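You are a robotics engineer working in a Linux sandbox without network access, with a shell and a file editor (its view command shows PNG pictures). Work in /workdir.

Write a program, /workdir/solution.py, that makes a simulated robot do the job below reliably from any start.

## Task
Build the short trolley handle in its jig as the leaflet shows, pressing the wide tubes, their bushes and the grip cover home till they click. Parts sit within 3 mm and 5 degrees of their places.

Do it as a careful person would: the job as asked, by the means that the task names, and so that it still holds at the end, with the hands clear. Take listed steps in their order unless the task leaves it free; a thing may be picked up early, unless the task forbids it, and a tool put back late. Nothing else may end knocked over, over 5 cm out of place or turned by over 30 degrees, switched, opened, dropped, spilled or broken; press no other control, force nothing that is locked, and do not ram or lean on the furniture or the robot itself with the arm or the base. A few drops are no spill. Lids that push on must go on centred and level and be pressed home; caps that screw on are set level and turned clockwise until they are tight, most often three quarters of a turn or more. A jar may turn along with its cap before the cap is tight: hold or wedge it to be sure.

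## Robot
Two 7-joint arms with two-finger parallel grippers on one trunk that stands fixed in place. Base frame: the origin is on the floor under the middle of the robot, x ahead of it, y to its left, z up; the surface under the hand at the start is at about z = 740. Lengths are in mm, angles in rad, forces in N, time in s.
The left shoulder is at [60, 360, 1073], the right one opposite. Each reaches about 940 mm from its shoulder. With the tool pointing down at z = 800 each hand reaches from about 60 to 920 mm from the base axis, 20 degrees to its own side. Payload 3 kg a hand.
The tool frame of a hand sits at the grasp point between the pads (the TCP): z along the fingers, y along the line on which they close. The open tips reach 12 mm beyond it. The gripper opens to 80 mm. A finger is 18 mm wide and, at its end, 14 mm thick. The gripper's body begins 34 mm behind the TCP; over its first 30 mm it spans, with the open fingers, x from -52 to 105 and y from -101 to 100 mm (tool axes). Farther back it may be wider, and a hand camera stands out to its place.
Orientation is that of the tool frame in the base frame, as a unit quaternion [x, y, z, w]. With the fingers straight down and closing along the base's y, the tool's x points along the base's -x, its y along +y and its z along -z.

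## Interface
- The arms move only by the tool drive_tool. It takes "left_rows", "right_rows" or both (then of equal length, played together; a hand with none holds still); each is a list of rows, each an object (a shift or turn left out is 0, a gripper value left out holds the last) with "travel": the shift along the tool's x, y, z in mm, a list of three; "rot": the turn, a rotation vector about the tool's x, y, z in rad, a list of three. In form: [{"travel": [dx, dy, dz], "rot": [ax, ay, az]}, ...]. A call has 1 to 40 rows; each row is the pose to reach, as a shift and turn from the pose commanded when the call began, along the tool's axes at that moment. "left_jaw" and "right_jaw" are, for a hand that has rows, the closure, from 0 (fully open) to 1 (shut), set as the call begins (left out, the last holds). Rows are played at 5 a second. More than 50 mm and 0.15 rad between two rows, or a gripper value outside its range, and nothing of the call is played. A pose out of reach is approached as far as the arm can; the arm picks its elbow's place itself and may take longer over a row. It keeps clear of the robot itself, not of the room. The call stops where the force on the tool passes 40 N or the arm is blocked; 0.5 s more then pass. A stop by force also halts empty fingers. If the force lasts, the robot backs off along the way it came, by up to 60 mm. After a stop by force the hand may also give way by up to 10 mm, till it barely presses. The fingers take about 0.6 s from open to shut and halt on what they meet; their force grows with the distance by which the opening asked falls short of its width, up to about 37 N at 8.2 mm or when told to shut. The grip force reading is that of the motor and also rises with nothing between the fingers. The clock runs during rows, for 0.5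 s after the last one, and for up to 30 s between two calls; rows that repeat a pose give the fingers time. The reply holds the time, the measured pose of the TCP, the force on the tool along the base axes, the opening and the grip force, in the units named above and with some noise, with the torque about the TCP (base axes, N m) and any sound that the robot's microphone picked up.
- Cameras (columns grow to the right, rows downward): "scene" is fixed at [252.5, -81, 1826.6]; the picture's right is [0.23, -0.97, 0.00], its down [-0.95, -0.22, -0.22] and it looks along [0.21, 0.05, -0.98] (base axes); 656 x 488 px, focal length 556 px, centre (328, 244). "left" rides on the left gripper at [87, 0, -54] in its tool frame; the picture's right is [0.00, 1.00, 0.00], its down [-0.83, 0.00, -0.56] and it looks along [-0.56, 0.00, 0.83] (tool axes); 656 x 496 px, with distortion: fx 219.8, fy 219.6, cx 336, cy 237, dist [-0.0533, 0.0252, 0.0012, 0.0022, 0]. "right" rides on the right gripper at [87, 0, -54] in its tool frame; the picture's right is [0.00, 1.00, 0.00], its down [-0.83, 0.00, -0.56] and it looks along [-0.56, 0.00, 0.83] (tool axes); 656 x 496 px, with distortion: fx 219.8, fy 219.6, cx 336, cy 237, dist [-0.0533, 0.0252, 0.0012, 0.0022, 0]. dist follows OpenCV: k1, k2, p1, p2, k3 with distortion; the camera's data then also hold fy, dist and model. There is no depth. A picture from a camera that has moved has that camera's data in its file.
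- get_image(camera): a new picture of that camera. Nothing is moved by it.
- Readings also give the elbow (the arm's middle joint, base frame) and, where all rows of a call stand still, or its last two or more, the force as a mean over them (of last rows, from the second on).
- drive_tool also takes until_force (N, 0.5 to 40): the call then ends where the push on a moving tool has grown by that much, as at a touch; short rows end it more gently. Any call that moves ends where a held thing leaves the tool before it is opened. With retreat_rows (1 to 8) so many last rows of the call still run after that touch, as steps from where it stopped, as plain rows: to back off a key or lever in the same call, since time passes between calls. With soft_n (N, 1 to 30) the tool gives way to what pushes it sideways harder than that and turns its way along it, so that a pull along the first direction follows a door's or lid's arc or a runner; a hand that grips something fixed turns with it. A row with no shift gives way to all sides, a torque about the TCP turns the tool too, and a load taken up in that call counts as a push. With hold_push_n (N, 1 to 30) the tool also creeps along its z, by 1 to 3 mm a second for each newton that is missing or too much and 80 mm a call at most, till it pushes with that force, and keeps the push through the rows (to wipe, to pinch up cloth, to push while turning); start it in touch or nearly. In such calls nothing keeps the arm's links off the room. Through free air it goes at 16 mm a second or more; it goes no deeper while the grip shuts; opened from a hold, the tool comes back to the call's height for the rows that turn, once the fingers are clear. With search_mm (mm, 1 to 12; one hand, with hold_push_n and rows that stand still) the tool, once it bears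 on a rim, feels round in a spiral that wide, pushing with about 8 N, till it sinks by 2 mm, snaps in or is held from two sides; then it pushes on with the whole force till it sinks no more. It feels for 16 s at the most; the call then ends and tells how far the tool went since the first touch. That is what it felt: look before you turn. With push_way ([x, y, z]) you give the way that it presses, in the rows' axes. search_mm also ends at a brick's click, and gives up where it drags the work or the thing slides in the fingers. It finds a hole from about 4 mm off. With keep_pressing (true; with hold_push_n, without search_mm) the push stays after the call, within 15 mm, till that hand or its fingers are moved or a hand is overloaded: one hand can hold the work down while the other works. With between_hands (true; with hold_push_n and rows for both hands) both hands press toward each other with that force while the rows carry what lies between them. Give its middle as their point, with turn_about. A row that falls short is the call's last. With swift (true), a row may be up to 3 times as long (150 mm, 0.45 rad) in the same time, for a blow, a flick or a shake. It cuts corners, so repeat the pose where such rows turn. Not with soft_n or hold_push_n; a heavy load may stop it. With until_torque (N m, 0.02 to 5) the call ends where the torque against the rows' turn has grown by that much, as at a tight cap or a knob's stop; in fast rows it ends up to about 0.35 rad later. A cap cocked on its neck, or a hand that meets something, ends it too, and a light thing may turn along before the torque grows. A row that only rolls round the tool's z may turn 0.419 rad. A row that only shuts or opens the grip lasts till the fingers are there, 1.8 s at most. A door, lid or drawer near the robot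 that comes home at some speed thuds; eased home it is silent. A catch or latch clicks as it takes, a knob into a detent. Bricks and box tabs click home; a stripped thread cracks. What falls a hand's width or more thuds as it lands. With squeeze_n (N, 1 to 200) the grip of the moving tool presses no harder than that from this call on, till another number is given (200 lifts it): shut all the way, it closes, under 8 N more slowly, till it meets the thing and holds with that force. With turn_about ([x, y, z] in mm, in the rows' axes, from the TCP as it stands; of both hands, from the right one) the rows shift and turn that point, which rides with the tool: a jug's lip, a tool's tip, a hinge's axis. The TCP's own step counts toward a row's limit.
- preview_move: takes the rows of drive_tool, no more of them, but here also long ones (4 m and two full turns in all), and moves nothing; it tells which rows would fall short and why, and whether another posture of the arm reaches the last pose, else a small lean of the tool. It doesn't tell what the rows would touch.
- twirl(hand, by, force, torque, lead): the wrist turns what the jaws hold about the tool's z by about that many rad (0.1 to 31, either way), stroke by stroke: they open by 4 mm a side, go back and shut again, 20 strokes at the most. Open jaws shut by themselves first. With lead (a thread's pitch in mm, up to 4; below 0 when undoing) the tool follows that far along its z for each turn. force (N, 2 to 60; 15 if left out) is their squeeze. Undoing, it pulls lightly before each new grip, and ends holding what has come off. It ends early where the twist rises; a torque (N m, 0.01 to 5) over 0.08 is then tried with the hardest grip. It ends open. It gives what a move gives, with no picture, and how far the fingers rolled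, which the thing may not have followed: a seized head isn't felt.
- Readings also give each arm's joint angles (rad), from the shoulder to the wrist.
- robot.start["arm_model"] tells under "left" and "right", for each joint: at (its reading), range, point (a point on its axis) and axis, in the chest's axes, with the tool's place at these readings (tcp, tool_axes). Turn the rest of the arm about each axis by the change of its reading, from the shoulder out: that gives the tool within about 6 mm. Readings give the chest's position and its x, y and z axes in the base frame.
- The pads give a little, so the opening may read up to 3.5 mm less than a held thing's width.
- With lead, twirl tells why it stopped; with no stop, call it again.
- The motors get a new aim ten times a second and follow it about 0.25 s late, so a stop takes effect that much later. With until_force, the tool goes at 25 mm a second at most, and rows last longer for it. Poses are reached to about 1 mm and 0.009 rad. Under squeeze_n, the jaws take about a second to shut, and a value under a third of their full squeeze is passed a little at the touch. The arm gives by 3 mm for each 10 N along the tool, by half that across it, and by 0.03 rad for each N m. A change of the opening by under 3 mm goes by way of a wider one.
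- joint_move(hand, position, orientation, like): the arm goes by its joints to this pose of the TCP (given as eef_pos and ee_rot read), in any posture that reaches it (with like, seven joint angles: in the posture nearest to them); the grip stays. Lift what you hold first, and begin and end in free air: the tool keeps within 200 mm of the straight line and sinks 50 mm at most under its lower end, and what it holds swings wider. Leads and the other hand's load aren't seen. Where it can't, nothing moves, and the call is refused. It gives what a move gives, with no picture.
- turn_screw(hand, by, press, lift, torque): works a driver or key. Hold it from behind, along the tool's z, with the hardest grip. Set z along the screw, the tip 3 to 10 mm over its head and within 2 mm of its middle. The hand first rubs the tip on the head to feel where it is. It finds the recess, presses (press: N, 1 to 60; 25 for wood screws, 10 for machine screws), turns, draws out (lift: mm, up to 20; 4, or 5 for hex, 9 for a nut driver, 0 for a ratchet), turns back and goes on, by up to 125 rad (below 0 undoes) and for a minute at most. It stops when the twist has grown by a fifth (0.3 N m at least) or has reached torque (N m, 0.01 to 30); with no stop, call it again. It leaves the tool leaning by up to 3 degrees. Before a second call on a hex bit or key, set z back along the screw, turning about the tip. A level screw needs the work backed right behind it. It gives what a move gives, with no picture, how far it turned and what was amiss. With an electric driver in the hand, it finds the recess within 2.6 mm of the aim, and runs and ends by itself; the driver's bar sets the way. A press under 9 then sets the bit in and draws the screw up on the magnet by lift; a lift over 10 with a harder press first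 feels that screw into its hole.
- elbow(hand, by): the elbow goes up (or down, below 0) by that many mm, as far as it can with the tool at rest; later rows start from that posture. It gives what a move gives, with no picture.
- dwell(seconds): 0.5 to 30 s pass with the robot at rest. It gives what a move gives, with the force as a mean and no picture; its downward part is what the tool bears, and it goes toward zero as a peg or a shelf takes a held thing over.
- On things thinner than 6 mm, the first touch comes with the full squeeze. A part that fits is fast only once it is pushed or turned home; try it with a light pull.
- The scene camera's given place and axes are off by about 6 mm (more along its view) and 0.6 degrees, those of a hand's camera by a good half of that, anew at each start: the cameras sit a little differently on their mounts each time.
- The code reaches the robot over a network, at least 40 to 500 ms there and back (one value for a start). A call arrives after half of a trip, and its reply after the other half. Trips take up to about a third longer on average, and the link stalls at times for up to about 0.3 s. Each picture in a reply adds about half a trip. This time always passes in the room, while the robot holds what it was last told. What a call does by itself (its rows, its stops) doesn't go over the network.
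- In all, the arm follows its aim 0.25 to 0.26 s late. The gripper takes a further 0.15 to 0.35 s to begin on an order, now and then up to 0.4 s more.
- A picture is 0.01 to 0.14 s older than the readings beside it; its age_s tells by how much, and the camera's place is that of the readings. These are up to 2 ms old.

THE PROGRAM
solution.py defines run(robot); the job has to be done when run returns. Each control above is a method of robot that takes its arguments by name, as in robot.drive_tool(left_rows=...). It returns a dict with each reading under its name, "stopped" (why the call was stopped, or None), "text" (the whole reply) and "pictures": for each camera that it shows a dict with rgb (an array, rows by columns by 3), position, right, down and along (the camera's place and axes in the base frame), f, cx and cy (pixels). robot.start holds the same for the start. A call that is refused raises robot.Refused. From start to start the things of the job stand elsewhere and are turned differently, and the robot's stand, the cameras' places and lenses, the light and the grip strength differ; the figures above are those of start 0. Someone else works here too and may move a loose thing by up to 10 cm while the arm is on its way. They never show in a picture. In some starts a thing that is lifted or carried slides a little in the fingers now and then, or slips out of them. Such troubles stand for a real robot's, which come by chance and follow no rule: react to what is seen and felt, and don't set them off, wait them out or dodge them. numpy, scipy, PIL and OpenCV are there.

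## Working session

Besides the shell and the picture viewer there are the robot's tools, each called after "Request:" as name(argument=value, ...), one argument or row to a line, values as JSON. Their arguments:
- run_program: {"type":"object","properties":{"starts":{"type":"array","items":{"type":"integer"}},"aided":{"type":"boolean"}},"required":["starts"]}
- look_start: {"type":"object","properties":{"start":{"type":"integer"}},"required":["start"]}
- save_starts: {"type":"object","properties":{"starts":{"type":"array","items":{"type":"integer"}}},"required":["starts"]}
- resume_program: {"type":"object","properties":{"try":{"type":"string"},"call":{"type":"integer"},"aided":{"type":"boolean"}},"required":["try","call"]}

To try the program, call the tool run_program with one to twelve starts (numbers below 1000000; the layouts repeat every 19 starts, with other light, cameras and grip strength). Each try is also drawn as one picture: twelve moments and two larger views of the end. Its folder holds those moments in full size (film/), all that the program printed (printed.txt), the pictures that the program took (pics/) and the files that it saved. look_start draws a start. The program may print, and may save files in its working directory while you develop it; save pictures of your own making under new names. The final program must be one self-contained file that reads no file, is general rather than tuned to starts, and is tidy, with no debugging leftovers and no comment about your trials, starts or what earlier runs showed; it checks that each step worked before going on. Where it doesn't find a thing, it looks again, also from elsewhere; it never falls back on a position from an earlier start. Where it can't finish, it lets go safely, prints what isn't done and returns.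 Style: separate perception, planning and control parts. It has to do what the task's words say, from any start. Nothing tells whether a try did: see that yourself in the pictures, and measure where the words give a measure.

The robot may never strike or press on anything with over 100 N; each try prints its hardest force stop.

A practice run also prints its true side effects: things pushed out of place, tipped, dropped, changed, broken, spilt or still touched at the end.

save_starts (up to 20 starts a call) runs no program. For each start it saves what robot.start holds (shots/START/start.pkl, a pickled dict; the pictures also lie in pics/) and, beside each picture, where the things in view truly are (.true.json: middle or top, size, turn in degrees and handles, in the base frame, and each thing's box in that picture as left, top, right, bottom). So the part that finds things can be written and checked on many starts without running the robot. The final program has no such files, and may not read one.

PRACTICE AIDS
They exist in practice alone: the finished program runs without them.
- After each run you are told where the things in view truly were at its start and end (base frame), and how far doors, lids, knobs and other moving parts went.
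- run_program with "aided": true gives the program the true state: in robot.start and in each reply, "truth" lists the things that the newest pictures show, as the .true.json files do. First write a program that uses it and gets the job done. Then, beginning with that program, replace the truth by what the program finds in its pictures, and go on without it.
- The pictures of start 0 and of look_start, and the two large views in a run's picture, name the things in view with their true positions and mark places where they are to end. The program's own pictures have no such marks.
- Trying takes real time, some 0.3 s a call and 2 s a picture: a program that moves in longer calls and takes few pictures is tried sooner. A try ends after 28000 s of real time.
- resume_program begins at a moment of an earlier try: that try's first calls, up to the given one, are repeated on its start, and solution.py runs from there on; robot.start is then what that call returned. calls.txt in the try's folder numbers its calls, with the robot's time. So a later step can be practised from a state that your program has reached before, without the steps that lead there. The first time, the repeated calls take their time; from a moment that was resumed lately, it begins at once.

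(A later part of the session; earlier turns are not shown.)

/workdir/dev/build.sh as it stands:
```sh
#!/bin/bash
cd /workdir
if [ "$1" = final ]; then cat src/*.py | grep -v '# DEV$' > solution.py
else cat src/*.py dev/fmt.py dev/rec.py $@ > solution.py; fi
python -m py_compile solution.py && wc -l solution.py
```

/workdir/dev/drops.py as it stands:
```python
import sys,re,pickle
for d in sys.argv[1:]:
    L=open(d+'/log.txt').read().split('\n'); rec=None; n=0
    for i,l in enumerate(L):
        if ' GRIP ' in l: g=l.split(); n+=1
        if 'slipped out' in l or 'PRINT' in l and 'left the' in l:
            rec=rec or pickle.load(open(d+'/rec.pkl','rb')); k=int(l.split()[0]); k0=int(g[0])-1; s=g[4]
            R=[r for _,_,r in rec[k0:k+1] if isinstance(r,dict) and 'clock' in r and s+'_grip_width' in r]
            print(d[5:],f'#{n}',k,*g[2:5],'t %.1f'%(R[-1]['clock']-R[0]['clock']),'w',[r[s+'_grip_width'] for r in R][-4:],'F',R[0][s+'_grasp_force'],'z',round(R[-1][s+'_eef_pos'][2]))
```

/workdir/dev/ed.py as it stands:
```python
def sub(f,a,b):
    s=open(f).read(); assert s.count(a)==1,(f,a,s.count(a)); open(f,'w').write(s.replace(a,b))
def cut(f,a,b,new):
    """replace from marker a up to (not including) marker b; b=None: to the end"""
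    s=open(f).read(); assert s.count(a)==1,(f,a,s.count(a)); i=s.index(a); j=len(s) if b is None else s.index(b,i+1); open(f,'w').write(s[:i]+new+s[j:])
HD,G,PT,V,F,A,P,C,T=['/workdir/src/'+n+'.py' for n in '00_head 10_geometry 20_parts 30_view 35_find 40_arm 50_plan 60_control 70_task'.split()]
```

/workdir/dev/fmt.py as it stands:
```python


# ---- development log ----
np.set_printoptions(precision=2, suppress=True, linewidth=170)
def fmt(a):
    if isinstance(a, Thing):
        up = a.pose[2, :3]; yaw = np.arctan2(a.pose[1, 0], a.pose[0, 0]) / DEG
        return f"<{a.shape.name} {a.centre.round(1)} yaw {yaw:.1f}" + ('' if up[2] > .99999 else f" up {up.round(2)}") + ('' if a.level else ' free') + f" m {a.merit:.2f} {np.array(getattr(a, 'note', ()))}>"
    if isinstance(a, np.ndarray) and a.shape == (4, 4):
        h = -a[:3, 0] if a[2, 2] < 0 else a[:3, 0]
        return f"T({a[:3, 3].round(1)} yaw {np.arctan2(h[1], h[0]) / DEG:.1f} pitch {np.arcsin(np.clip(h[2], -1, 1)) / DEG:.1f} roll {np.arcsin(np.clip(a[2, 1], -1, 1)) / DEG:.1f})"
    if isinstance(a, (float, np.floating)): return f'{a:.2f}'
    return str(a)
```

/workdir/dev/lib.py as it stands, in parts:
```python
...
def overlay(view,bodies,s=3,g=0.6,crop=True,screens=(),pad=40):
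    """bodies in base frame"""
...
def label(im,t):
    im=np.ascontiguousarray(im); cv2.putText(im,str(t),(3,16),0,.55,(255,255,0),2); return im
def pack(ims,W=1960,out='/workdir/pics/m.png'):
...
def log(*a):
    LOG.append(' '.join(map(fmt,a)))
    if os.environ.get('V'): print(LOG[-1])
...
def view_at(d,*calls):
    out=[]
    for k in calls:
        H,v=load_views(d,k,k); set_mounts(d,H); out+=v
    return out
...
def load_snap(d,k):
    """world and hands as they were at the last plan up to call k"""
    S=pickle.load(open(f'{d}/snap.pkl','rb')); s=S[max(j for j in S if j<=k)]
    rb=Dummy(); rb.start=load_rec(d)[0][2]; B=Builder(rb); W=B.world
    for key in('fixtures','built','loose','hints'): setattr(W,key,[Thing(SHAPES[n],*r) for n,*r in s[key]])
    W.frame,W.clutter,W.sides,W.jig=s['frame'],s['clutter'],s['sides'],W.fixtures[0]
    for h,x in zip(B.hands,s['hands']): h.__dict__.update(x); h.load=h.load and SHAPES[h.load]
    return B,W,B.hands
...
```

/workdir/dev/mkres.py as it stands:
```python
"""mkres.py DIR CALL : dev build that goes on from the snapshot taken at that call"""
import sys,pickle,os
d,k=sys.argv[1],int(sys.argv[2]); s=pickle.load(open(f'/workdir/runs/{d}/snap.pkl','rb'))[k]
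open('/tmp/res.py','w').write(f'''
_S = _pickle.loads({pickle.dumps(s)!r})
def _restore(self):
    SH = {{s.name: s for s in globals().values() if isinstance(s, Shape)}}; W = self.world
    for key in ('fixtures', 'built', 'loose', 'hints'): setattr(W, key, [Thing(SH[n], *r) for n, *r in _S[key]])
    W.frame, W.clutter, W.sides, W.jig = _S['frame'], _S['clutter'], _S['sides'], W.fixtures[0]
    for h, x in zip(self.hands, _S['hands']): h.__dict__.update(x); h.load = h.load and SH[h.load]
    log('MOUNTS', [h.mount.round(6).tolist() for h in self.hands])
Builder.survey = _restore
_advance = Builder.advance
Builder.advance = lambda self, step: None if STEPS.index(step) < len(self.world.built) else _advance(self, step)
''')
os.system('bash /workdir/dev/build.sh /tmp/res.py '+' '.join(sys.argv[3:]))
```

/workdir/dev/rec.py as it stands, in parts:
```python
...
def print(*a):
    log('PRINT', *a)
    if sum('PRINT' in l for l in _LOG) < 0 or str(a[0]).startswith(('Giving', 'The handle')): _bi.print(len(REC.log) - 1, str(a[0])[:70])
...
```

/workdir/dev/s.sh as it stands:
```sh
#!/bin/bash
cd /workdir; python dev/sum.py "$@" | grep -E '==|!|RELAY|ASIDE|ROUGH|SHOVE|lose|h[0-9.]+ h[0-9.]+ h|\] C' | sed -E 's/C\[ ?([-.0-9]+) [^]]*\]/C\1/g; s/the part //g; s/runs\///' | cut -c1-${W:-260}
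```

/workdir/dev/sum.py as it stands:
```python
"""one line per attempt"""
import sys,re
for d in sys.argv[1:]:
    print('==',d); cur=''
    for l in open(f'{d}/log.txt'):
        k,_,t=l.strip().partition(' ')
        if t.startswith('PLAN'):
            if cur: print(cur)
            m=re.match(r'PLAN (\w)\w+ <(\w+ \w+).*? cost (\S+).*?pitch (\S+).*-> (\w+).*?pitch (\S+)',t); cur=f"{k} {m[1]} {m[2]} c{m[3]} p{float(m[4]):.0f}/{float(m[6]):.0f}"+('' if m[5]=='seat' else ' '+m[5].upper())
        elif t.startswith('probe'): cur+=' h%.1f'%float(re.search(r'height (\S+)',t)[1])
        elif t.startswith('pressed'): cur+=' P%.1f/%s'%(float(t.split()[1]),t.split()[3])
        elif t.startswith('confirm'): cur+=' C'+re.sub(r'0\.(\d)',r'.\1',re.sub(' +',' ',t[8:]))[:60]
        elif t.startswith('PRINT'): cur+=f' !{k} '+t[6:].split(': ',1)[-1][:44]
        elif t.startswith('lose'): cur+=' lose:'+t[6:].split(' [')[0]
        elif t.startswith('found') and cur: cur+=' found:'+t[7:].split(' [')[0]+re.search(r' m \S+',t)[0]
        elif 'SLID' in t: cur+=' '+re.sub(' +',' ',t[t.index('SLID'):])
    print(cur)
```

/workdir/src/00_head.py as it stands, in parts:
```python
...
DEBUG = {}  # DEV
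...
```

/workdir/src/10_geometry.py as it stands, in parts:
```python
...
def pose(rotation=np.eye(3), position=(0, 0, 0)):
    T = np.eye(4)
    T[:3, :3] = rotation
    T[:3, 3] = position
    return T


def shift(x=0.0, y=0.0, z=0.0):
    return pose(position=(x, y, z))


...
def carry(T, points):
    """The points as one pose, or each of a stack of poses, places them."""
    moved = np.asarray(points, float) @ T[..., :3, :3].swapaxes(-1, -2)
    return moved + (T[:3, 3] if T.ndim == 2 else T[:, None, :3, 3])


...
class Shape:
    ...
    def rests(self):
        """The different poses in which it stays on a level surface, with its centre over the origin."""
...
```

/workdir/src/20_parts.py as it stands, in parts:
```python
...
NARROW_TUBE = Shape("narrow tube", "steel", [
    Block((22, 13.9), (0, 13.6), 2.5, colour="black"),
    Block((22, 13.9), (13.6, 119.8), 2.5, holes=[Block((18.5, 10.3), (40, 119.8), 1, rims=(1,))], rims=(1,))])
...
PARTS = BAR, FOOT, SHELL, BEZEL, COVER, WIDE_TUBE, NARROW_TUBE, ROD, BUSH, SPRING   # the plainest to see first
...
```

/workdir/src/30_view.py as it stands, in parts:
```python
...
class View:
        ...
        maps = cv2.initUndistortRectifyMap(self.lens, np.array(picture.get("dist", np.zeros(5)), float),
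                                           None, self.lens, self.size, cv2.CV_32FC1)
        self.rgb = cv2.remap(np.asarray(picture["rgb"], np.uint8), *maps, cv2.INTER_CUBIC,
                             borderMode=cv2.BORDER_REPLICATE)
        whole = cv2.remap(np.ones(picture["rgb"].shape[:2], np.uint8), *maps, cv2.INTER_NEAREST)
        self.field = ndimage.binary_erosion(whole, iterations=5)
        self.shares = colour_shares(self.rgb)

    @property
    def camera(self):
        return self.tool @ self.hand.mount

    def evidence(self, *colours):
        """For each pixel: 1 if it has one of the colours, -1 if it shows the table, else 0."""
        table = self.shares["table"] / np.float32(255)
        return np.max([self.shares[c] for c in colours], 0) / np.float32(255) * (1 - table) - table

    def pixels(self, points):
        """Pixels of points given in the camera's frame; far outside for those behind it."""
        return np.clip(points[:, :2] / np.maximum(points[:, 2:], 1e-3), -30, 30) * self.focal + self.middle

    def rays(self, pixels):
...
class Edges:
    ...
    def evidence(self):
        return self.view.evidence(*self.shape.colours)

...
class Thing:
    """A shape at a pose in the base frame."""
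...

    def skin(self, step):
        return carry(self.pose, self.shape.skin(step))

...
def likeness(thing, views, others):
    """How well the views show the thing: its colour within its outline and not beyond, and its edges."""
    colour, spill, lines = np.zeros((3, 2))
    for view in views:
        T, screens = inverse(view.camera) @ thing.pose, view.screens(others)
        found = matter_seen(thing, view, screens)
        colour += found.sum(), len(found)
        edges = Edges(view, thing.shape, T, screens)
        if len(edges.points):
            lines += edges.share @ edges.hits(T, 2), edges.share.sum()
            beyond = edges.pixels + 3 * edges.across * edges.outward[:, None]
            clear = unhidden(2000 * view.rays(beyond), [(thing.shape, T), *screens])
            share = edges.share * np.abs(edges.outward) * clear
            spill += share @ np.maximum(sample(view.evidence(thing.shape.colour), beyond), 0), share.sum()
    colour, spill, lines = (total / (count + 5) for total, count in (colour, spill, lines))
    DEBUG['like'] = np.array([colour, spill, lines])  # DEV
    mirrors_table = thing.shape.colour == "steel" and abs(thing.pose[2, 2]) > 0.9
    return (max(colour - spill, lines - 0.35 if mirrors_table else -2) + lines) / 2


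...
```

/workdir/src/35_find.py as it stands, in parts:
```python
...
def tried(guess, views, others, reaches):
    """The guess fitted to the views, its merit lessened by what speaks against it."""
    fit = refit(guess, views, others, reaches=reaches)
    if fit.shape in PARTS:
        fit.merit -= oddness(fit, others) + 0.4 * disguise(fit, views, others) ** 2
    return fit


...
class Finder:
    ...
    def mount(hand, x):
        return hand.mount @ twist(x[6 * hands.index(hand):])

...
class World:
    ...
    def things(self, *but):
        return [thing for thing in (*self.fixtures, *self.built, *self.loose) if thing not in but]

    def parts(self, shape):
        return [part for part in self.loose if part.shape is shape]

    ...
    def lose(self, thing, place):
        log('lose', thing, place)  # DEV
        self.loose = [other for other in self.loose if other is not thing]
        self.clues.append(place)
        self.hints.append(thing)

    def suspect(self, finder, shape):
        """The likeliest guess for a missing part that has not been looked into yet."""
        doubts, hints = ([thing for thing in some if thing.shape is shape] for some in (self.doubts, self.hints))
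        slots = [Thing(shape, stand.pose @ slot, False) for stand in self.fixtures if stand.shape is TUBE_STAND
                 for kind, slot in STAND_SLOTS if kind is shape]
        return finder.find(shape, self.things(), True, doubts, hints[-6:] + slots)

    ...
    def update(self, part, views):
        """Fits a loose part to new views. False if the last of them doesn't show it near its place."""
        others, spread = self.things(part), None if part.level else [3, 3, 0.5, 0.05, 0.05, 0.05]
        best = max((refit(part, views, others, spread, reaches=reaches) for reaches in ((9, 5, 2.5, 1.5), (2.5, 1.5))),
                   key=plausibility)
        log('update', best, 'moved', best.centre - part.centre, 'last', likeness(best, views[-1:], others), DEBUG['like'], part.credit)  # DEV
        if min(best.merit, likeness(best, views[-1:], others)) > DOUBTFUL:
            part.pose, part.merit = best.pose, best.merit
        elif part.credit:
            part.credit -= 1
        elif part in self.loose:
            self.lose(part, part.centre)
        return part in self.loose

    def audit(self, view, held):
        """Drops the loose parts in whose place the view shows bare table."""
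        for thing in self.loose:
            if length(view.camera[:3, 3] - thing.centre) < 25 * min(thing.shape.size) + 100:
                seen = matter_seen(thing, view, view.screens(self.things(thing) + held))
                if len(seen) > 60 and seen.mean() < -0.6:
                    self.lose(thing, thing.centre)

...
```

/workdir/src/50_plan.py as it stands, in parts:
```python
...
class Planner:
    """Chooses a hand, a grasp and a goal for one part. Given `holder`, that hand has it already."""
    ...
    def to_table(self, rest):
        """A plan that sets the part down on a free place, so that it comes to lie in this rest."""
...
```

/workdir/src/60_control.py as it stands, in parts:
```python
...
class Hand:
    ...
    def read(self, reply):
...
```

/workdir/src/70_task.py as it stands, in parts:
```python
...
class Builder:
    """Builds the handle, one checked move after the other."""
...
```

Request:
resume_program(
  try="037_start300",
  call=306,
  aided=true,
)

```text
start 300: the program ran to its end; ended at 688 s after 0 calls; force stops 0; side effects: none; picture: runs/038_start300/film.png
truly, at the start (base frame, mm): foot bracket middle [478.0, 392.0, 757.0], turned -90.0 degrees; top bezel middle [556.0, 396.0, 746.0], turned -104.0 degrees; grip shell middle [461.0, 166.0, 762.0], turned 100.0 degrees; button bar middle [455.0, -299.0, 750.0], turned 59.0 degrees; narrow tube middle [614.0, -162.0, 808.0], turned -87.0 degrees; push rod middle [616.0, -222.0, 800.0], turned -87.0 degrees; return spring middle [506.0, -20.0, 751.0], turned -108.0 degrees; narrow tube middle [674.0, -159.0, 808.0], turned -87.0 degrees; push rod middle [676.0, -219.0, 800.0], turned -87.0 degrees; return spring middle [678.0, -2.0,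 751.0], turned -141.0 degrees; grip cover middle [726.0, 277.0, 749.0], turned -124.0 degrees; wide tube middle [536.0, -172.0, 780.0], turned -180.0 degrees; guide bush middle [464.0, 3.0, 751.0], turned 101.0 degrees; wide tube middle [775.0, -116.0, 780.0], turned -140.0 degrees; guide bush middle [676.0, 112.0, 751.0], turned 24.0 degrees
truly, at the end (base frame, mm): foot bracket middle [585.0, 100.0, 767.0], turned -90.0 degrees; top bezel middle [556.0, 396.0, 746.0], turned -104.0 degrees; grip shell middle [461.0, 166.0, 762.0], turned 100.0 degrees; button bar middle [455.0, -299.0, 750.0], turned 59.0 degrees; narrow tube middle [650.0, -366.0, 751.0], turned -150.0 degrees; push rod middle [616.0, -222.0, 800.0], turned -87.0 degrees; return spring middle [506.0, -20.0, 751.0], turned -108.0 degrees; narrow tube middle [585.0, 29.0, 826.0], turned -90.0 degrees; push rod middle [677.0, -219.0, 800.0], turned -87.0 degrees; return spring middle [678.0, -2.0, 751.0], turned -141.0 degrees; grip cover middle [726.0, 277.0, 749.0], turned -124.0 degrees; wide tube middle [585.0, 30.0, 806.0], turned -90.0 degrees; guide bush middle [585.0, 170.0, 849.0], turned 89.0 degrees; wide tube middle [585.0, 170.0, 806.0], turned -90.0 degrees; guide bush middle [585.0, 30.0, 849.0], turned 90.0 degrees; tube stand middle [644.0, -156.0, 755.0], turned -87.0 degrees
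ine 1869, in __init__
    self.mount = inverse(self.tool) @ camera_pose(robot.start["pictures"][side])
                                                  ~~~~~~~~~~~~~~~~~~~~~~~^^^^^^
KeyError: 'left'

1 calls, real 0 s, robot 0 s, cpu 1 s, 88 MB
```

```bash
cd /workdir; python - <<'E'
exec(open('/workdir/dev/ed.py').read())
sub('/workdir/dev/mkres.py','''Builder.survey = _restore
''','''Builder.survey = _restore
_run2 = run
def run(robot):
    robot.start.setdefault('pictures', {{}})
    for side in ('left', 'right'):
        if side not in robot.start['pictures']: robot.start['pictures'].update(robot.get_image(camera=side)['pictures'])
    _run2(robot)
''')
E
python dev/mkres.py 037_start300 306
```

```text
2456 solution.py
```

Request:
resume_program(
  try="037_start300",
  call=306,
  aided=true,
)

```text
start 300: the program ran to its end; ended at 1673 s after 420 calls; force stops 0; side effects: none; picture: runs/039_start300/film.png
truly, at the start (base frame, mm): foot bracket middle [478.0, 392.0, 757.0], turned -90.0 degrees; top bezel middle [556.0, 396.0, 746.0], turned -104.0 degrees; grip shell middle [461.0, 166.0, 762.0], turned 100.0 degrees; button bar middle [455.0, -299.0, 750.0], turned 59.0 degrees; narrow tube middle [614.0, -162.0, 808.0], turned -87.0 degrees; push rod middle [616.0, -222.0, 800.0], turned -87.0 degrees; return spring middle [506.0, -20.0, 751.0], turned -108.0 degrees; narrow tube middle [674.0, -159.0, 808.0], turned -87.0 degrees; push rod middle [676.0, -219.0, 800.0], turned -87.0 degrees; return spring middle [678.0, -2.0, 751.0], turned -141.0 degrees; grip cover middle [726.0, 277.0, 749.0], turned -124.0 degrees; wide tube middle [536.0, -172.0, 780.0], turned -180.0 degrees; guide bush middle [464.0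, 3.0, 751.0], turned 101.0 degrees; wide tube middle [775.0, -116.0, 780.0], turned -140.0 degrees; guide bush middle [676.0, 112.0, 751.0], turned 24.0 degrees
truly, at the end (base frame, mm): foot bracket middle [585.0, 100.0, 767.0], turned -90.0 degrees; top bezel middle [556.0, 396.0, 746.0], turned -104.0 degrees; grip shell middle [461.0, 166.0, 762.0], turned 100.0 degrees; button bar middle [455.0, -299.0, 750.0], turned 59.0 degrees; narrow tube middle [653.0, -368.0, 800.0], turned -120.0 degrees; push rod middle [616.0, -222.0, 800.0], turned -87.0 degrees; return spring middle [506.0, -20.0, 751.0], turned -108.0 degrees; narrow tube middle [585.0, 29.0, 826.0], turned -90.0 degrees; push rod middle [677.0, -219.0, 800.0], turned -87.0 degrees; return spring middle [678.0, -2.0, 751.0], turned -141.0 degrees; grip cover middle [726.0, 277.0, 749.0], turned -124.0 degrees; wide tube middle [585.0, 30.0, 806.0], turned -90.0 degrees; guide bush middle [585.0, 170.0, 849.0], turned 89.0 degrees; wide tube middle [585.0, 170.0, 806.0], turned -90.0 degrees; guide bush middle [585.0, 30.0, 849.0], turned 90.0 degrees
418 Giving up: the narrow tube could not be fitted
420 calls, real 746 s, robot 481 s, cpu 286 s, 458 MB
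```

```bash
cd /workdir; bash dev/s.sh runs/039* | head -8; grep -E 'PRINT|PLAN|options|review|found|lose|update|\?' runs/039_start300/log.txt | cut -c1-330 | head -30
```

```text
== 039_start300
0 r narrow tube c6.97 p-45/45 ASIDE found:narrow tube m 0.54
35 r narrow tube c1.18 p-0/-0 lose:narrow tube !38 is not where it was found:narrow tube m 0.61
54 r narrow tube c0.98 p-0/-0 lose:narrow tube !56 is not where it was found:narrow tube m 0.57
72 r narrow tube c1.18 p-0/-0 lose:narrow tube !75 is not where it was found:narrow tube m 0.60
91 r narrow tube c0.98 p-0/-0 lose:narrow tube !93 is not where it was found:narrow tube m 0.48
170 r narrow tube c1.18 p-0/-0 lose:narrow tube !172 is not where it was found:narrow tube m 0.65
188 r narrow tube c1.18 p-0/-0 lose:narrow tube !190 is not where it was found:narrow tube m 0.61
   0 options None 7.00 33.60
   0 PLAN right <narrow tube [ 650.1 -365.5  750.2] yaw 40.5 up [ 1.    0.   -0.01] free m 0.53 []> cost 6.97 w 13.90 29.90 T([ 662.5 -358.3  756.9] yaw 30.1 pitch -45.0 roll -0.1) -> aside T([ 650.6 -373.8  814.3] yaw 60.0 pitch 45.0 roll -0.0) None
   5 update <narrow tube [ 650.3 -365.4  750.3] yaw 118.5 up [ 1.    0.03 -0.  ] free m 0.61 [0.64 0.03 0.62]> moved [0.23 0.06 0.12] last 0.62 [0.65 0.   0.6 ] 0
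   9 update <narrow tube [ 650.3 -365.5  750.4] yaw 121.8 up [1.   0.01 0.  ] free m 0.60 [0.67 0.05 0.57]> moved [-0.05 -0.16  0.13] last 0.54 [0.7  0.08 0.45] 0
  27     ? <narrow tube [ 653.5 -368.2  799.9] yaw -119.7 free m 0.58 [-0.75  0.    0.76]>
  35     ? <narrow tube [ 0.   0.  59.9] yaw 0.0 m 0.00 []>
  35 review <narrow tube [ 653.5 -368.2  799.9] yaw -119.7 free m 0.58 [-0.75  0.    0.76]> -> <narrow tube [ 653.2 -368.1  799.9] yaw 60.7 m 0.54 [-0.72  0.01  0.72]> <narrow tube [ 653.2 -368.1  799.9] yaw 60.7 m 0.54 [-0.72  0.01  0.72]>
  35 found <narrow tube [ 653.2 -368.1  799.9] yaw 60.7 m 0.54 [-0.72  0.01  0.72]>
  35 options 1.20
  35 PLAN right <narrow tube [ 653.2 -368.1  799.9] yaw 60.7 m 0.54 [-0.72  0.01  0.72]> cost 1.18 w 13.90 29.90 T([ 653.2 -368.1  851.1] yaw 60.7 pitch -0.0 roll 0.0) -> seat T([585.4 169.6 877.1] yaw 89.7 pitch -0.0 roll 0.0) None
  38 lose <narrow tube [ 653.2 -368.1  799.9] yaw 60.7 m 0.54 [-0.72  0.01  0.72]> [ 653.22 -368.08  799.9 ]
  38 update <narrow tube [ 653.  -368.5  799.9] yaw 59.2 m 0.58 [-0.71  0.    0.76]> moved [-0.21 -0.44  0.  ] last 0.58 [-0.71  0.    0.76] 1
  38 PRINT narrow tube: the part is not where it was
  46     ? <narrow tube [ 653.2 -368.4  799.9] yaw 58.8 m 0.47 [-0.71  0.    0.65]>
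  54     ? <narrow tube [ 0.   0.  59.9] yaw 0.0 m 0.00 []>
  54 review <narrow tube [ 653.2 -368.4  799.9] yaw 58.8 m 0.47 [-0.71  0.    0.65]> -> <narrow tube [ 653.1 -368.4  799.9] yaw 58.6 m 0.61 [-0.76  0.    0.78]> <narrow tube [ 653.1 -368.4  799.9] yaw 58.6 m 0.61 [-0.76  0.    0.78]>
  54 found <narrow tube [ 653.1 -368.4  799.9] yaw 58.6 m 0.61 [-0.76  0.    0.78]>
  54 options 1.00
  54 PLAN right <narrow tube [ 653.1 -368.4  799.9] yaw 58.6 m 0.61 [-0.76  0.    0.78]> cost 0.98 w 13.90 29.90 T([ 653.1 -368.4  851.1] yaw 58.6 pitch -0.0 roll 0.0) -> seat T([585.4 169.6 877.1] yaw 89.7 pitch -0.0 roll 0.0) None
  56 lose <narrow tube [ 653.1 -368.4  799.9] yaw 58.6 m 0.61 [-0.76  0.    0.78]> [ 653.08 -368.37  799.9 ]
  56 update <narrow tube [ 653.3 -367.9  799.9] yaw 61.2 m 0.59 [-0.78  0.01  0.76]> moved [0.24 0.44 0.  ] last 0.59 [-0.78  0.01  0.76] 2
  56 PRINT narrow tube: the part is not where it was
  64     ? <narrow tube [ 653.4 -368.5  799.3] yaw -120.6 free m 0.54 [-0.73  0.    0.72]>
  72     ? <narrow tube [ 0.   0.  59.9] yaw 0.0 m 0.00 []>
  72 review <narrow tube [ 653.4 -368.5  799.3] yaw -120.6 free m 0.54 [-0.73  0.    0.72]> -> <narrow tube [ 652.9 -368.4  799.9] yaw 60.6 m 0.57 [-0.75  0.01  0.75]> <narrow tube [ 652.9 -368.4  799.9] yaw 60.6 m 0.57 [-0.75  0.01  0.75]>
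  72 found <narrow tube [ 652.9 -368.4  799.9] yaw 60.6 m 0.57 [-0.75  0.01  0.75]>
  72 options 1.20
  72 PLAN right <narrow tube [ 652.9 -368.4  799.9] yaw 60.6 m 0.57 [-0.75  0.01  0.75]> cost 1.18 w 13.90 29.90 T([ 652.9 -368.4  851.1] yaw 60.6 pitch -0.0 roll 0.0) -> seat T([585.4 169.6 877.1] yaw 89.7 pitch -0.0 roll 0.0) None
  75 lose <narrow tube [ 652.9 -368.4  799.9] yaw 60.6 m 0.57 [-0.75  0.01  0.75]> [ 652.93 -368.41  799.9 ]
  75 update <narrow tube [ 652.8 -368.   799.9] yaw 60.0 m 0.58 [-0.73  0.    0.76]> moved [-0.08  0.42  0.  ] last 0.58 [-0.73  0.    0.76] 3
```

```bash
cd /workdir; python - <<'E'
exec(open('/workdir/dev/ed.py').read())
sub(V,'''    mirrors_table = thing.shape.colour == "steel" and abs(thing.pose[2, 2]) > 0.9
    return (max(colour - spill, lines - 0.35 if mirrors_table else -2) + lines) / 2''','''    return (max(colour - spill, lines - 0.35 if thing.mirrors_table else -2) + lines) / 2''')
sub(V,'''    def skin(self, step):
        return carry(self.pose''','''    @property
    def mirrors_table(self):
        return self.shape.colour == "steel" and abs(self.pose[2, 2]) > 0.9

    def skin(self, step):
        return carry(self.pose''')
sub(F,'''        elif part.credit:
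            part.credit -= 1
        elif part in self.loose:
            self.lose(part, part.centre)
''','''        else:
            self.miss(part)
''')
sub(F,'''                if len(seen) > 60 and seen.mean() < -0.6:
                    self.lose(thing, thing.centre)''','''                if len(seen) > 60 and seen.mean() < -0.6 and not thing.mirrors_table:
                    self.miss(thing)''')
sub(F,'''    def suspect(self''','''    def miss(self, part):
        """Notes that a look did not show the part in its place."""
        part.credit -= 1
        if part.credit < 0 and part in self.loose:
            self.lose(part, part.centre)

    def suspect(self''')
E
head -qn2 dev/e*.py dev/p1.py dev/drops.py | cut -c1-140 | head -40; ls runs | cut -d_ -f1 | uniq -c | tr -s ' \n' ' '; python dev/mkres.py 039_start300 35; head -3 runs/039_start300/calls.txt; wc -l runs/039_start300/calls.txt
```

```text
def run(robot):
    x=X(robot)
def show(tr,*names):
    for t in tr:
def show(tr,*names):
    for t in tr:

def run(robot):
def run(robot):
    x=X(robot)
def run(robot):
    x=X(robot)
def orbit(x,h,c,r,z,yaw,name,pitch=0):
    look(x,h,[c[0]-r*np.cos(rad(yaw)),c[1]-r*np.sin(rad(yaw)),z],yaw,pitch,name)
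def pick(a,x,y,z,yaw,w,name,H=930,**kw):
    a.go(at_height(a.aim,H)); a.go(tool(x,y,H,yaw),w=w+16); a.go(tool(x,y,z+20,yaw)); a.go(tool(x,y,z,yaw),'at')
def show(tr,*names):
    for t in tr:
def show(tr,*names):
    for t in tr:
def show(tr,*names):
    for t in tr:
def settle(a,T):
    for i in range(5):
def sub(f,a,b):
    s=open(f).read(); assert s.count(a)==1,(f,a,s.count(a)); open(f,'w').write(s.replace(a,b))
_init=View.__init__
PAR=dict(sig=14,eps=0.05,tex=0.05,texw=0.03,gate=1,loc=1,lum=1,dark=-0.7,rough=0.04)
import sys,re,pickle
for d in sys.argv[1:]:
 1 002 1 004 1 005 1 006 1 007 1 008 1 009 1 010 1 011 1 012 1 013 1 014 10 015 9 016 4 017 4 018 8 019 5 020 6 021 6 022 5 023 5 024 10 025 5 027 5 028 5 029 5 030 5 031 5 032 1 034 1 035 1 036 5 037 1 038 1 039 2463 solution.py
1 2.9 s drive_tool
2 5.3 s drive_tool
3 5.5 s get_image
726 runs/039_start300/calls.txt
```

```bash
cd /workdir; cat > dev/x2.py <<'E'

# ---- practice: one part of each kind is first laid gently on another side, to exercise the righting moves ----
CALL_LIMIT = 2200
_next = Builder.next_plan; _todo = {}
def next_plan(self, step):
    W = self.world; rng = DEBUG.setdefault('rng', np.random.default_rng(int(abs(self.hands[0].mount[0, 3]) * 1e5)))
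    if not any(h.load for h in self.hands) and W.parts(step.shape) and _todo.setdefault(step.shape, 1 + (rng.random() < 0.6)):
        _todo[step.shape] -= 1; part = min(W.parts(step.shape), key=lambda p: p.uprightness); sh = part.shape
        same = lambda T, up: max((T @ S)[2, :3] @ up for S in sh.symmetries) > 0.9 or sh.round and abs(abs(T[2, 2]) - abs(up[2])) < 0.2
        for k in rng.permutation(len(sh.rests)):
            if not same(sh.rests[k], Z) and not same(sh.rests[k], part.pose[2, :3]) and (plan := Planner(W, self.hands, part).to_table(sh.rests[k])):
                log('PRINT LAY', sh.rests[k][2, :3].round(1)); return plan
    return _next(self, step)
Builder.next_plan = next_plan
E
bash dev/build.sh dev/x2.py; python - <<'E'
exec(open('/workdir/dev/lib.py').read())
for s in PARTS: print(s.name,[r[2,:3].round(1).tolist() for r in s.rests])
E
```

```text
2460 solution.py
button bar [[0.0, 0.0, 1.0], [0.0, -1.0, 0.0], [-0.0, 0.0, -1.0]]
foot bracket [[0.0, 0.0, 1.0], [0.0, -1.0, 0.0], [-0.0, 0.0, -1.0]]
grip shell [[0.0, 0.0, 1.0], [0.0, -1.0, 0.0], [-0.0, 0.0, -1.0]]
top bezel [[0.0, 0.0, 1.0], [0.0, -1.0, 0.0], [-0.0, 0.0, -1.0]]
grip cover [[0.0, 0.0, 1.0], [0.0, -1.0, 0.0], [-0.0, 0.0, -1.0]]
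wide tube [[0.0, 0.0, 1.0], [0.0, -1.0, 0.0], [1.0, 0.0, 0.0]]
narrow tube [[0.0, 0.0, 1.0], [0.0, -1.0, 0.0], [-1.0, 0.0, 0.0]]
push rod [[0.0, -1.0, 0.0]]
guide bush [[0.0, 0.0, 1.0], [0.0, -1.0, -0.2], [1.0, 0.0, -0.2], [-0.0, 0.0, -1.0]]
return spring [[0.0, 0.0, 1.0], [0.0, -1.0, 0.0]]
```

Request:
run_program(
  starts=[300,305,306,307,308],
  aided=true,
)

```text
start 300: the program ran to its end; ended at 1403 s after 610 calls; force stops 0; side effects: none; picture: runs/040_start300/film.png
truly, at the start (base frame, mm): foot bracket middle [478.0, 392.0, 757.0], turned -90.0 degrees; top bezel middle [556.0, 396.0, 746.0], turned -104.0 degrees; grip shell middle [461.0, 166.0, 762.0], turned 100.0 degrees; button bar middle [455.0, -299.0, 750.0], turned 59.0 degrees; narrow tube middle [614.0, -162.0, 808.0], turned -87.0 degrees; push rod middle [616.0, -222.0, 800.0], turned -87.0 degrees; return spring middle [506.0, -20.0, 751.0], turned -108.0 degrees; narrow tube middle [674.0, -159.0, 808.0], turned -87.0 degrees; push rod middle [676.0, -219.0, 800.0], turned -87.0 degrees; return spring middle [678.0, -2.0, 751.0], turned -141.0 degrees; grip cover middle [726.0, 277.0, 749.0], turned -124.0 degrees; wide tube middle [536.0, -172.0, 780.0], turned -180.0 degrees; guide bush middle [464.0, 3.0, 751.0], turned 101.0 degrees; wide tube middle [775.0, -116.0, 780.0], turned -140.0 degrees; guide bush middle [676.0, 112.0, 751.0], turned 24.0 degrees
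truly, at the end (base frame, mm): foot bracket middle [586.0, 100.0, 767.0], turned -90.0 degrees; top bezel middle [586.0, 100.0, 854.0], turned -90.0 degrees; grip shell middle [586.0, 100.0, 896.0], turned 90.0 degrees; button bar middle [587.0, 101.0, 922.0], turned 90.0 degrees; narrow tube middle [586.0, 170.0, 826.0], turned 90.0 degrees; narrow tube middle [586.0, 30.0, 826.0], turned -90.0 degrees; grip cover middle [586.0, 100.0, 914.0], turned -90.0 degrees; wide tube middle [586.0, 30.0, 806.0], turned -90.0 degrees; guide bush middle [586.0, 170.0, 849.0], turned 90.0 degrees; wide tube middle [586.0, 170.0, 806.0], turned 90.0 degrees; guide bush middle [586.0, 30.0, 849.0], turned 90.0 degrees
610 The handle is built.
611 calls, real 959 s, robot 710 s, cpu 191 s, 553 MB

start 305: the program ran to its end; ended at 1066 s after 537 calls; force stops 0; side effects: none; picture: runs/040_start305/film.png
truly, at the start (base frame, mm): foot bracket middle [503.0, 475.0, 757.0], turned -95.0 degrees; top bezel middle [594.0, 476.0, 746.0], turned -85.0 degrees; grip shell middle [663.0, 481.0, 762.0], turned -87.0 degrees; button bar middle [801.0, -263.0, 750.0], turned -134.0 degrees; narrow tube middle [711.0, -67.0, 808.0], turned -83.0 degrees; push rod middle [718.0, -126.0, 800.0], turned -83.0 degrees; return spring middle [583.0, -38.0, 751.0], turned -164.0 degrees; narrow tube middle [770.0, -60.0, 808.0], turned -83.0 degrees; push rod middle [777.0, -119.0, 800.0], turned -83.0 degrees; return spring middle [815.0, 112.0, 751.0], turned -149.0 degrees; grip cover middle [808.0, 365.0, 749.0], turned -89.0 degrees; wide tube middle [599.0, 22.0, 750.0], turned -82.0 degrees; guide bush middle [524.0, 302.0, 751.0], turned 48.0 degrees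; wide tube middle [530.0, 241.0, 780.0], turned -151.0 degrees; guide bush middle [525.0, -290.0, 751.0], turned 58.0 degrees; spring stand middle [595.0, -152.0, 748.0], turned -90.0 degrees
truly, at the end (base frame, mm): foot bracket middle [635.0, 199.0, 767.0], turned -90.0 degrees; top bezel middle [635.0, 200.0, 854.0], turned -90.0 degrees; grip shell middle [635.0, 199.0, 896.0], turned -90.0 degrees; button bar middle [636.0, 198.0, 922.0], turned -90.0 degrees; narrow tube middle [635.0, 129.0, 826.0], turned -90.0 degrees; narrow tube middle [635.0, 269.0, 826.0], turned 90.0 degrees; grip cover middle [635.0, 199.0, 914.0], turned -90.0 degrees; wide tube middle [635.0, 269.0, 806.0], turned -90.0 degrees; guide bush middle [635.0, 129.0, 849.0], turned 90.0 degrees; wide tube middle [635.0, 129.0, 806.0], turned 90.0 degrees; guide bush middle [635.0, 269.0, 849.0], turned 90.0 degrees
537 The handle is built.
538 calls, real 751 s, robot 561 s, cpu 133 s, 566 MB

start 306: the program ran to its end; ended at 4872 s after 1676 calls; force stops 0; side effects: none; picture: runs/040_start306/film.png
truly, at the start (base frame, mm): foot bracket middle [459.0, 417.0, 757.0], turned -95.0 degrees; top bezel middle [593.0, 519.0, 746.0], turned 92.0 degrees; grip shell middle [599.0, 332.0, 762.0], turned 147.0 degrees; button bar middle [454.0, -204.0, 750.0], turned -82.0 degrees; narrow tube middle [657.0, -32.0, 808.0], turned -118.0 degrees; push rod middle [629.0, -85.0, 800.0], turned -118.0 degrees; return spring middle [497.0, 118.0, 751.0], turned -97.0 degrees; narrow tube middle [710.0, -60.0, 808.0], turned -118.0 degrees; push rod middle [682.0, -113.0, 800.0], turned -118.0 degrees; return spring middle [740.0, -245.0, 751.0], turned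 59.0 degrees; grip cover middle [746.0, 523.0, 749.0], turned 51.0 degrees; wide tube middle [486.0, 179.0, 780.0], turned 91.0 degrees; guide bush middle [703.0, 209.0, 751.0], turned -149.0 degrees; wide tube middle [695.0, -242.0, 780.0], turned -143.0 degrees; guide bush middle [481.0, -62.0, 751.0], turned -49.0 degrees; spring stand middle [545.0, -202.0, 748.0], turned -90.0 degrees
truly, at the end (base frame, mm): foot bracket middle [585.0, 150.0, 767.0], turned 90.0 degrees; top bezel middle [593.0, 519.0, 746.0], turned 92.0 degrees; grip shell middle [599.0, 332.0, 762.0], turned 147.0 degrees; button bar middle [454.0, -204.0, 750.0], turned -82.0 degrees; narrow tube middle [646.0, -331.0, 800.0], turned 0.0 degrees; push rod middle [629.0, -85.0, 800.0], turned -118.0 degrees; return spring middle [497.0, 118.0, 751.0], turned -97.0 degrees; narrow tube middle [585.0, 80.0, 826.0], turned -90.0 degrees; push rod middle [682.0, -113.0, 800.0], turned -118.0 degrees; return spring middle [740.0, -245.0, 751.0], turned 59.0 degrees; grip cover middle [746.0, 523.0, 749.0], turned 51.0 degrees; wide tube middle [585.0, 220.0, 806.0], turned 90.0 degrees; guide bush middle [585.0, 220.0, 849.0], turned -91.0 degrees; wide tube middle [585.0, 80.0, 806.0], turned -90.0 degrees; guide bush middle [585.0, 80.0, 849.0], turned -90.0 degrees
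1674 Giving up: the narrow tube could not be fitted
1677 calls, real 3901 s, robot 2314 s, cpu 1695 s, 651 MB

start 307: the program ran to its end; ended at 1363 s after 641 calls; force stops 0; side effects: none; picture: runs/040_start307/film.png
truly, at the start (base frame, mm): foot bracket middle [414.0, 188.0, 757.0], turned -87.0 degrees; top bezel middle [569.0, 405.0, 746.0], turned -22.0 degrees; grip shell middle [567.0, 246.0, 762.0], turned 89.0 degrees; button bar middle [420.0, -384.0, 750.0], turned -86.0 degrees; narrow tube middle [627.0, -227.0, 808.0], turned -96.0 degrees; push rod middle [621.0, -286.0, 800.0], turned -96.0 degrees; return spring middle [672.0, -397.0, 751.0], turned 60.0 degrees; narrow tube middle [687.0, -233.0, 808.0], turned -96.0 degrees; push rod middle [681.0, -293.0, 800.0], turned -96.0 degrees; return spring middle [410.0, -140.0, 751.0], turned -68.0 degrees; grip cover middle [664.0, 204.0, 749.0], turned 63.0 degrees; wide tube middle [412.0, -64.0, 780.0], turned -155.0 degrees; guide bush middle [682.0, 30.0, 751.0], turned -127.0 degrees; wide tube middle [424.0, 2.0, 780.0], turned -10.0 degrees; guide bush middle [618.0, -72.0, 751.0], turned -53.0 degrees; spring stand middle [495.0, -352.0, 748.0], turned -90.0 degrees
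truly, at the end (base frame, mm): foot bracket middle [535.0, 0.0, 767.0], turned -90.0 degrees; top bezel middle [536.0, 0.0, 854.0], turned -90.0 degrees; grip shell middle [536.0, 0.0, 896.0], turned 90.0 degrees; button bar middle [535.0, 0.0, 922.0], turned -90.0 degrees; narrow tube middle [535.0, -70.0, 826.0], turned -90.0 degrees; narrow tube middle [535.0, 70.0, 826.0], turned -90.0 degrees; grip cover middle [536.0, 0.0, 914.0], turned 90.0 degrees; wide tube middle [535.0, 70.0, 806.0], turned -90.0 degrees; guide bush middle [535.0, 70.0, 849.0], turned -90.0 degrees; wide tube middle [535.0, -70.0, 806.0], turned -90.0 degrees; guide bush middle [535.0, -70.0, 849.0], turned -90.0 degrees
641 The handle is built.
642 calls, real 958 s, robot 711 s, cpu 177 s, 519 MB

start 308: the program ran to its end; ended at 1188 s after 596 calls; force stops 0; side effects: none; picture: runs/040_start308/film.png
truly, at the start (base frame, mm): foot bracket middle [461.0, 416.0, 757.0], turned -97.0 degrees; top bezel middle [543.0, 446.0, 746.0], turned -97.0 degrees; grip shell middle [621.0, 451.0, 762.0], turned -85.0 degrees; button bar middle [476.0, 129.0, 750.0], turned -80.0 degrees; narrow tube middle [640.0, -87.0, 808.0], turned -99.0 degrees; push rod middle [630.0, -146.0, 800.0], turned -99.0 degrees; return spring middle [855.0, -74.0, 751.0], turned 35.0 degrees; narrow tube middle [699.0, -96.0, 808.0], turned -99.0 degrees; push rod middle [689.0, -156.0, 800.0], turned -99.0 degrees; return spring middle [412.0, 230.0, 751.0], turned 169.0 degrees; grip cover middle [722.0, 440.0, 749.0], turned -107.0 degrees; wide tube middle [697.0, -254.0, 750.0], turned 19.0 degrees; guide bush middle [748.0, 90.0, 751.0], turned 97.0 degrees; wide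 tube middle [744.0, 306.0, 780.0], turned 133.0 degrees; guide bush middle [515.0, -260.0, 751.0], turned -95.0 degrees; spring stand middle [545.0, -152.0, 748.0], turned -90.0 degrees
truly, at the end (base frame, mm): foot bracket middle [585.0, 199.0, 767.0], turned -90.0 degrees; top bezel middle [584.0, 199.0, 854.0], turned -90.0 degrees; grip shell middle [584.0, 199.0, 896.0], turned -90.0 degrees; button bar middle [585.0, 199.0, 922.0], turned -90.0 degrees; narrow tube middle [585.0, 269.0, 826.0], turned -90.0 degrees; grip cover middle [584.0, 199.0, 914.0], turned -90.0 degrees; wide tube middle [585.0, 269.0, 806.0], turned 90.0 degrees; guide bush middle [585.0, 129.0, 849.0], turned 90.0 degrees; wide tube middle [584.0, 130.0, 806.0], turned -90.0 degrees; guide bush middle [585.0, 269.0, 849.0], turned -90.0 degrees
596 The handle is built.
597 calls, real 822 s, robot 619 s, cpu 134 s, 522 MB
```

```bash
cd /workdir; W=170 bash dev/s.sh runs/040* | sed 's/found:[a-z ]* m/m/g' | awk '/start306/{n=0} {n++; print}' | head -90
```

```text
== 040_start300
58 l foot bracket c2.51 p-0/-0 h-0.0 P-0.0/0 C.8 !84 LAY [ 0. -1.  0.]
84 r wide tube c9.53 p35/-50 ASIDE !90 a pose was out of reach
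167 l guide bush c0.70 p-0/-0 h0.1 P0.1/1 C.76 !191 LAY [ 0. -1.  0.]
191 r narrow tube c5.47 p35/-50 ASIDE SLID [-1.3 1.3 -0. ] m 0.80
306 r grip shell c3.32 p-13/-13 h-0.8 P-0.8/0 C.83 !331 LAY [ 0. -1.  0.]
331 r return spring c9.21 p24/-50 ASIDE m 0.52
390 r return spring c8.55 p13/51 RELAY !396 lies otherwise than it seemed
396 r return spring c7.93 p13/51 RELAY
425 l return spring c0.21 p-0/0 !426 slipped out of the fingers m 0.72
442 l return spring c6.97 p35/38 h-0.7 P-0.7/0 C.47 !467 LAY [ 0. -1.  0.]
467 r push rod c5.35 p45/-35 ASIDE m 0.83
528 r push rod c2.65 p-0/53 RELAY
585 l grip cover c0.30 p-0/-0 h0.9 P-0.3/1 C.83 !610 The handle is built.
== 040_start305
169 l guide bush c2.03 p6/6 h7.0 h6.8 h7.4 h7.3 h0.7 P0.4/1 C.77 !208 LAY [ 0. -1.  0.]
208 l narrow tube c6.13 p35/-50 ASIDE m 0.69
368 l return spring c2.44 p-0/-0 h-1.2 P-1.2/0 C.61 !389 LAY [ 0. -1.  0.]
389 r push rod c4.68 p35/-50 ASIDE m 0.80
453 r push rod c2.74 p0/53 RELAY
513 l grip cover c0.27 p-0/-0 h0.6 P-0.8/1 C.87 !537 The handle is built.
== 040_start306
60 l foot bracket c4.05 p-13/-13 h0.6 P0.6/0 C.84 !87 LAY [1. 0. 0.]
87 l wide tube c2.88 p45/-45 ASIDE m 0.81
193 l guide bush c0.38 p-0/-0 lose:guide bush !195 is not where it was m 0.79
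211 l guide bush c0.38 p-0/-0 h-0.3 P-0.3/1 C.77 !235 LAY [ 0. -1.  0.]
235 r narrow tube c5.51 p35/-50 ASIDE SLID [-2.9 2.8 0. ] !252 has slid in the fingers
252 r narrow tube c2.65 p-50/35 ASIDE
266 l narrow tube c0.93 p-0/-0 h0.2 P0.2/0 C.42 m 0.30 lose:narrow tube !356 is not to be found, or not to be go m 0.30 lose:narrow tu
== 040_start307
57 r foot bracket c5.15 p-0/-0 h-0.6 P-0.7/0 C.77 !82 LAY [ 0. -1.  0.]
82 r wide tube c3.96 p45/-45 ASIDE m 0.78
193 l guide bush c0.43 p-0/-0 h6.4 h-0.1 P-0.1/1 C.72 !226 LAY [ 0. -1.  0.]
226 r narrow tube c5.64 p35/-50 ASIDE m 0.73
342 l grip shell c0.51 p-0/-0 h-0.0 P-0.0/0 C.76 !369 LAY [ 0. -1.  0.]
369 r return spring c9.07 p-45/25 ASIDE m 0.60
427 r return spring c8.10 p13/51 RELAY SLID [-0.8 -1. -1.1]
455 l return spring c0.00 p-0/-0 SLID [ 0. 8.7 -0. ] !457 has slid in the fingers
457 l return spring c0.00 p0/-0 h-1.9 P-1.9/0 C.61 !469 LAY [ 0. -1.  0.]
469 r push rod c5.36 p45/-35 ASIDE m 0.84
532 r push rod c2.66 p-0/53 RELAY lose:push rod !538 is not where it was m 0.84
554 r push rod c2.75 p0/38 RELAY
615 l grip cover c0.27 p-0/-0 h0.5 P-0.5/1 C.83 !641 The handle is built.
== 040_start308
70 l button bar c0.72 p-0/-0 ASIDE lose:button bar !77 is not where it was m 0.82
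216 l guide bush c1.10 p-0/-0 h-0.1 P-0.1/1 C.8 !243 LAY [-1.  0.  0.]
243 r narrow tube c3.67 p45/-45 ASIDE SLID [-1.4 1.6 -0. ] m 0.67
311 r narrow tube c6.81 p-45/45 ASIDE m 0.65
393 l grip shell c0.37 p-0/-0 h0.1 P-0.1/0 C.82 !419 LAY [ 0. -1.  0.]
419 r return spring c9.30 p-45/25 ASIDE !425 a pose was out of reach !425 LAY [ 0. -1.  0.]
425 r return spring c9.33 p24/-50 ASIDE SLID [-3. 2.9 0. ] !444 has slid in the fingers
457 l return spring c2.95 p-0/-0 h-1.2 P-1.2/0 C.63 !485 LAY [ 0. -1.  0.]
485 r push rod c5.70 p35/-50 ASIDE SLID [-2.5 2.4 0. ] !503 has slid in the fingers
569 l grip cover c0.61 p-0/-0 h-0.0 P-0.4/1 C.86 !596 The handle is built.
```

```bash
cd /workdir; awk '$1>=235 && $1<=360' runs/040_start306/log.txt | grep -E 'PRINT|PLAN|review|found|lose|\?|grasp' | cut -c1-300 | head -30; cat > dev/t27.py <<'E'
exec(open('/workdir/dev/lib.py').read()); cv2.setNumThreads(1)
d='runs/040_start306'; B,W,hands=load_snap(d,266); part=Thing(NARROW_TUBE,shift(646,-331,740)); print(*map(fmt,W.hints[-4:]))
looks=[int(l.split()[0]) for l in open(d+'/log.txt') if '. look' in l and 253<=int(l.split()[0])<=266]
vs=view_at(d,*looks); ims=[]; part=tried(part,vs,W.things(),(4,2.5,1.5)); print(fmt(part))
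for v in vs:
    print(v.call,likeness(part,[v],W.things(part)),DEBUG['like'])
    a=overlay(v,[(part.shape,part.pose)],s=3,pad=60,g=.8); w=copy.copy(v); e=v.evidence('steel'); w.rgb=np.dstack([127+127*e]*3); ims+=[label(a,v.call),overlay(w,[(part.shape,part.pose)],s=3,pad=60,g=1)]
pack(ims)
E
python dev/t27.py
```

```text
 235 PRINT LAY [ 0. -1.  0.]
 235 PLAN right <narrow tube [656.4 -31.2 807.9] yaw -117.9 up [-0.01 -0.01  1.  ] free m 0.70 [0.75 0.03 0.68]> cost 5.51 w 22.00 38.00 T([654.8 -30.8 846.5] yaw -28.3 pitch 35.0 roll 0.6) -> aside T([ 665.2 -361.2  756.4] yaw -60.0 pitch -50.0 roll 0.0) None
 252 grasp 1.33 SLID [-2.9  2.8  0. ]
 252 PRINT narrow tube: the part has slid in the fingers
 252 PLAN right <narrow tube [ 646.3 -327.1  876.1] yaw -150.1 up [-0.   -1.    0.08] free m 0.00 []> cost 2.65 w 21.60 37.60 T([ 665.2 -360.   885.2] yaw -59.9 pitch -50.1 roll 0.2) -> aside T([ 646.  -333.9  838.6] yaw 90.0 pitch 35.0 roll -0.0) None
 255 grasp 0.97  [ 0.2  0.3 -0. ]
 266     ? <narrow tube [654.3 -30.  806.9] yaw -112.6 up [0.01 0.06 1.  ] free m 0.05 [-0.15  0.01  0.28]>
 266     ? <narrow tube [654.3 -30.  806.9] yaw -112.6 up [0.01 0.06 1.  ] free m 0.05 [-0.15  0.01  0.28]>
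 266     ? <narrow tube [654.3 -30.  806.9] yaw -112.6 up [0.01 0.06 1.  ] free m 0.05 [-0.15  0.01  0.28]>
 266 PLAN left <narrow tube [709.8 -60.  807.9] yaw -118.1 up [0. 0. 1.] free m 0.58 [0.65 0.1  0.62]> cost 0.93 w 13.90 29.90 T([709.7 -59.7 859.1] yaw -118.1 pitch -0.0 roll 0.2) -> seat T([585.1  80.5 877.1] yaw -90.0 pitch -0.2 roll 0.0) None
 285 grasp 0.93  [0. 0. 0.]
 332     ? <narrow tube [ 998.2 -352.1  765.3] yaw 0.7 up [ 0.86 -0.47  0.18] free m 0.41 [0.51 0.11 0.43]>
 340     ? <narrow tube [1008.9 -367.3  747. ] yaw -175.4 up [ 0. -1.  0.] m 0.30 [0.34 0.09 0.36]>
 340 review <narrow tube [ 998.2 -352.1  765.3] yaw 0.7 up [ 0.86 -0.47  0.18] free m 0.41 [0.51 0.11 0.43]> -> <narrow tube [1000.9 -350.7  761.3] yaw 20.4 up [-0.43 -0.89  0.18] free m 0.22 [0.26 0.05 0.23]> <narrow tube [1008.9 -367.3  747. ] yaw -175.4 up [ 0. -1.  0.] m 0.30 [0.34 0.09 0.36]>
 340     ? <narrow tube [1001.9 -335.8  751. ] yaw 94.2 up [-1.  0.  0.] m 0.37 [0.41 0.15 0.49]>
 348     ? <narrow tube [1003.3 -348.4  759.1] yaw -31.2 up [-0.99 -0.09 -0.06] free m 0.37 [0.37 0.03 0.46]>
 348 review <narrow tube [1001.9 -335.8  751. ] yaw 94.2 up [-1.  0.  0.] m 0.37 [0.41 0.15 0.49]> -> <narrow tube [1002.5 -334.9  751. ] yaw 93.1 up [-1.  0.  0.] m 0.30 [0.35 0.14 0.39]> <narrow tube [1002.5 -334.9  751. ] yaw 93.1 up [-1.  0.  0.] m 0.30 [0.35 0.14 0.39]>
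 348     ? <narrow tube [1000.7 -318.7  751. ] yaw 94.2 up [-1.  0.  0.] m 0.32 [0.35 0.16 0.45]>
 356     ? <narrow tube [1002.8 -342.9  751. ] yaw 93.8 up [-1.  0.  0.] m 0.33 [0.38 0.13 0.42]>
 356 review <narrow tube [1000.7 -318.7  751. ] yaw 94.2 up [-1.  0.  0.] m 0.32 [0.35 0.16 0.45]> -> <narrow tube [1001.  -315.6  751. ] yaw 93.6 up [-1.  0.  0.] m 0.26 [0.26 0.13 0.39]> <narrow tube [1001.  -315.6  751. ] yaw 93.6 up [-1.  0.  0.] m 0.26 [0.26 0.13 0.39]>
 356 found <narrow tube [1002.5 -334.9  751. ] yaw 93.1 up [-1.  0.  0.] m 0.30 [0.35 0.14 0.39]>
 356 lose <narrow tube [1002.5 -334.9  751. ] yaw 93.1 up [-1.  0.  0.] m 0.30 [0.35 0.14 0.39]> [1002.47 -334.88  751.  ]
 356 PRINT narrow tube: the part is not to be found, or not to be got at
<guide bush [703.  209.  750.9] yaw -148.5 m 0.48 []> <guide bush [586.3 219.8 848.9] yaw -90.4 free m 0.00 []> <narrow tube [656.3 -31.5 807.1] yaw -117.8 up [-0.   -0.01  1.  ] free m 0.58 []> <narrow tube [ 646.  -328.   751.5] yaw -150.0 up [-0.   -1.    0.08] free m 0.00 []>
<narrow tube [ 645.9 -330.6  799.9] yaw -0.8 m 0.44 [-0.79  0.    0.62]>
255 -0.11392822290590593 [-0.91  0.    0.06]
260 0.560222106876723 [-0.78  0.    0.74]
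262 0.6322309710455187 [-0.73  0.    0.81]
264 0.5890491760895027 [-0.72  0.    0.76]
266 0.612069628267913 [-0.67  0.    0.79]
```

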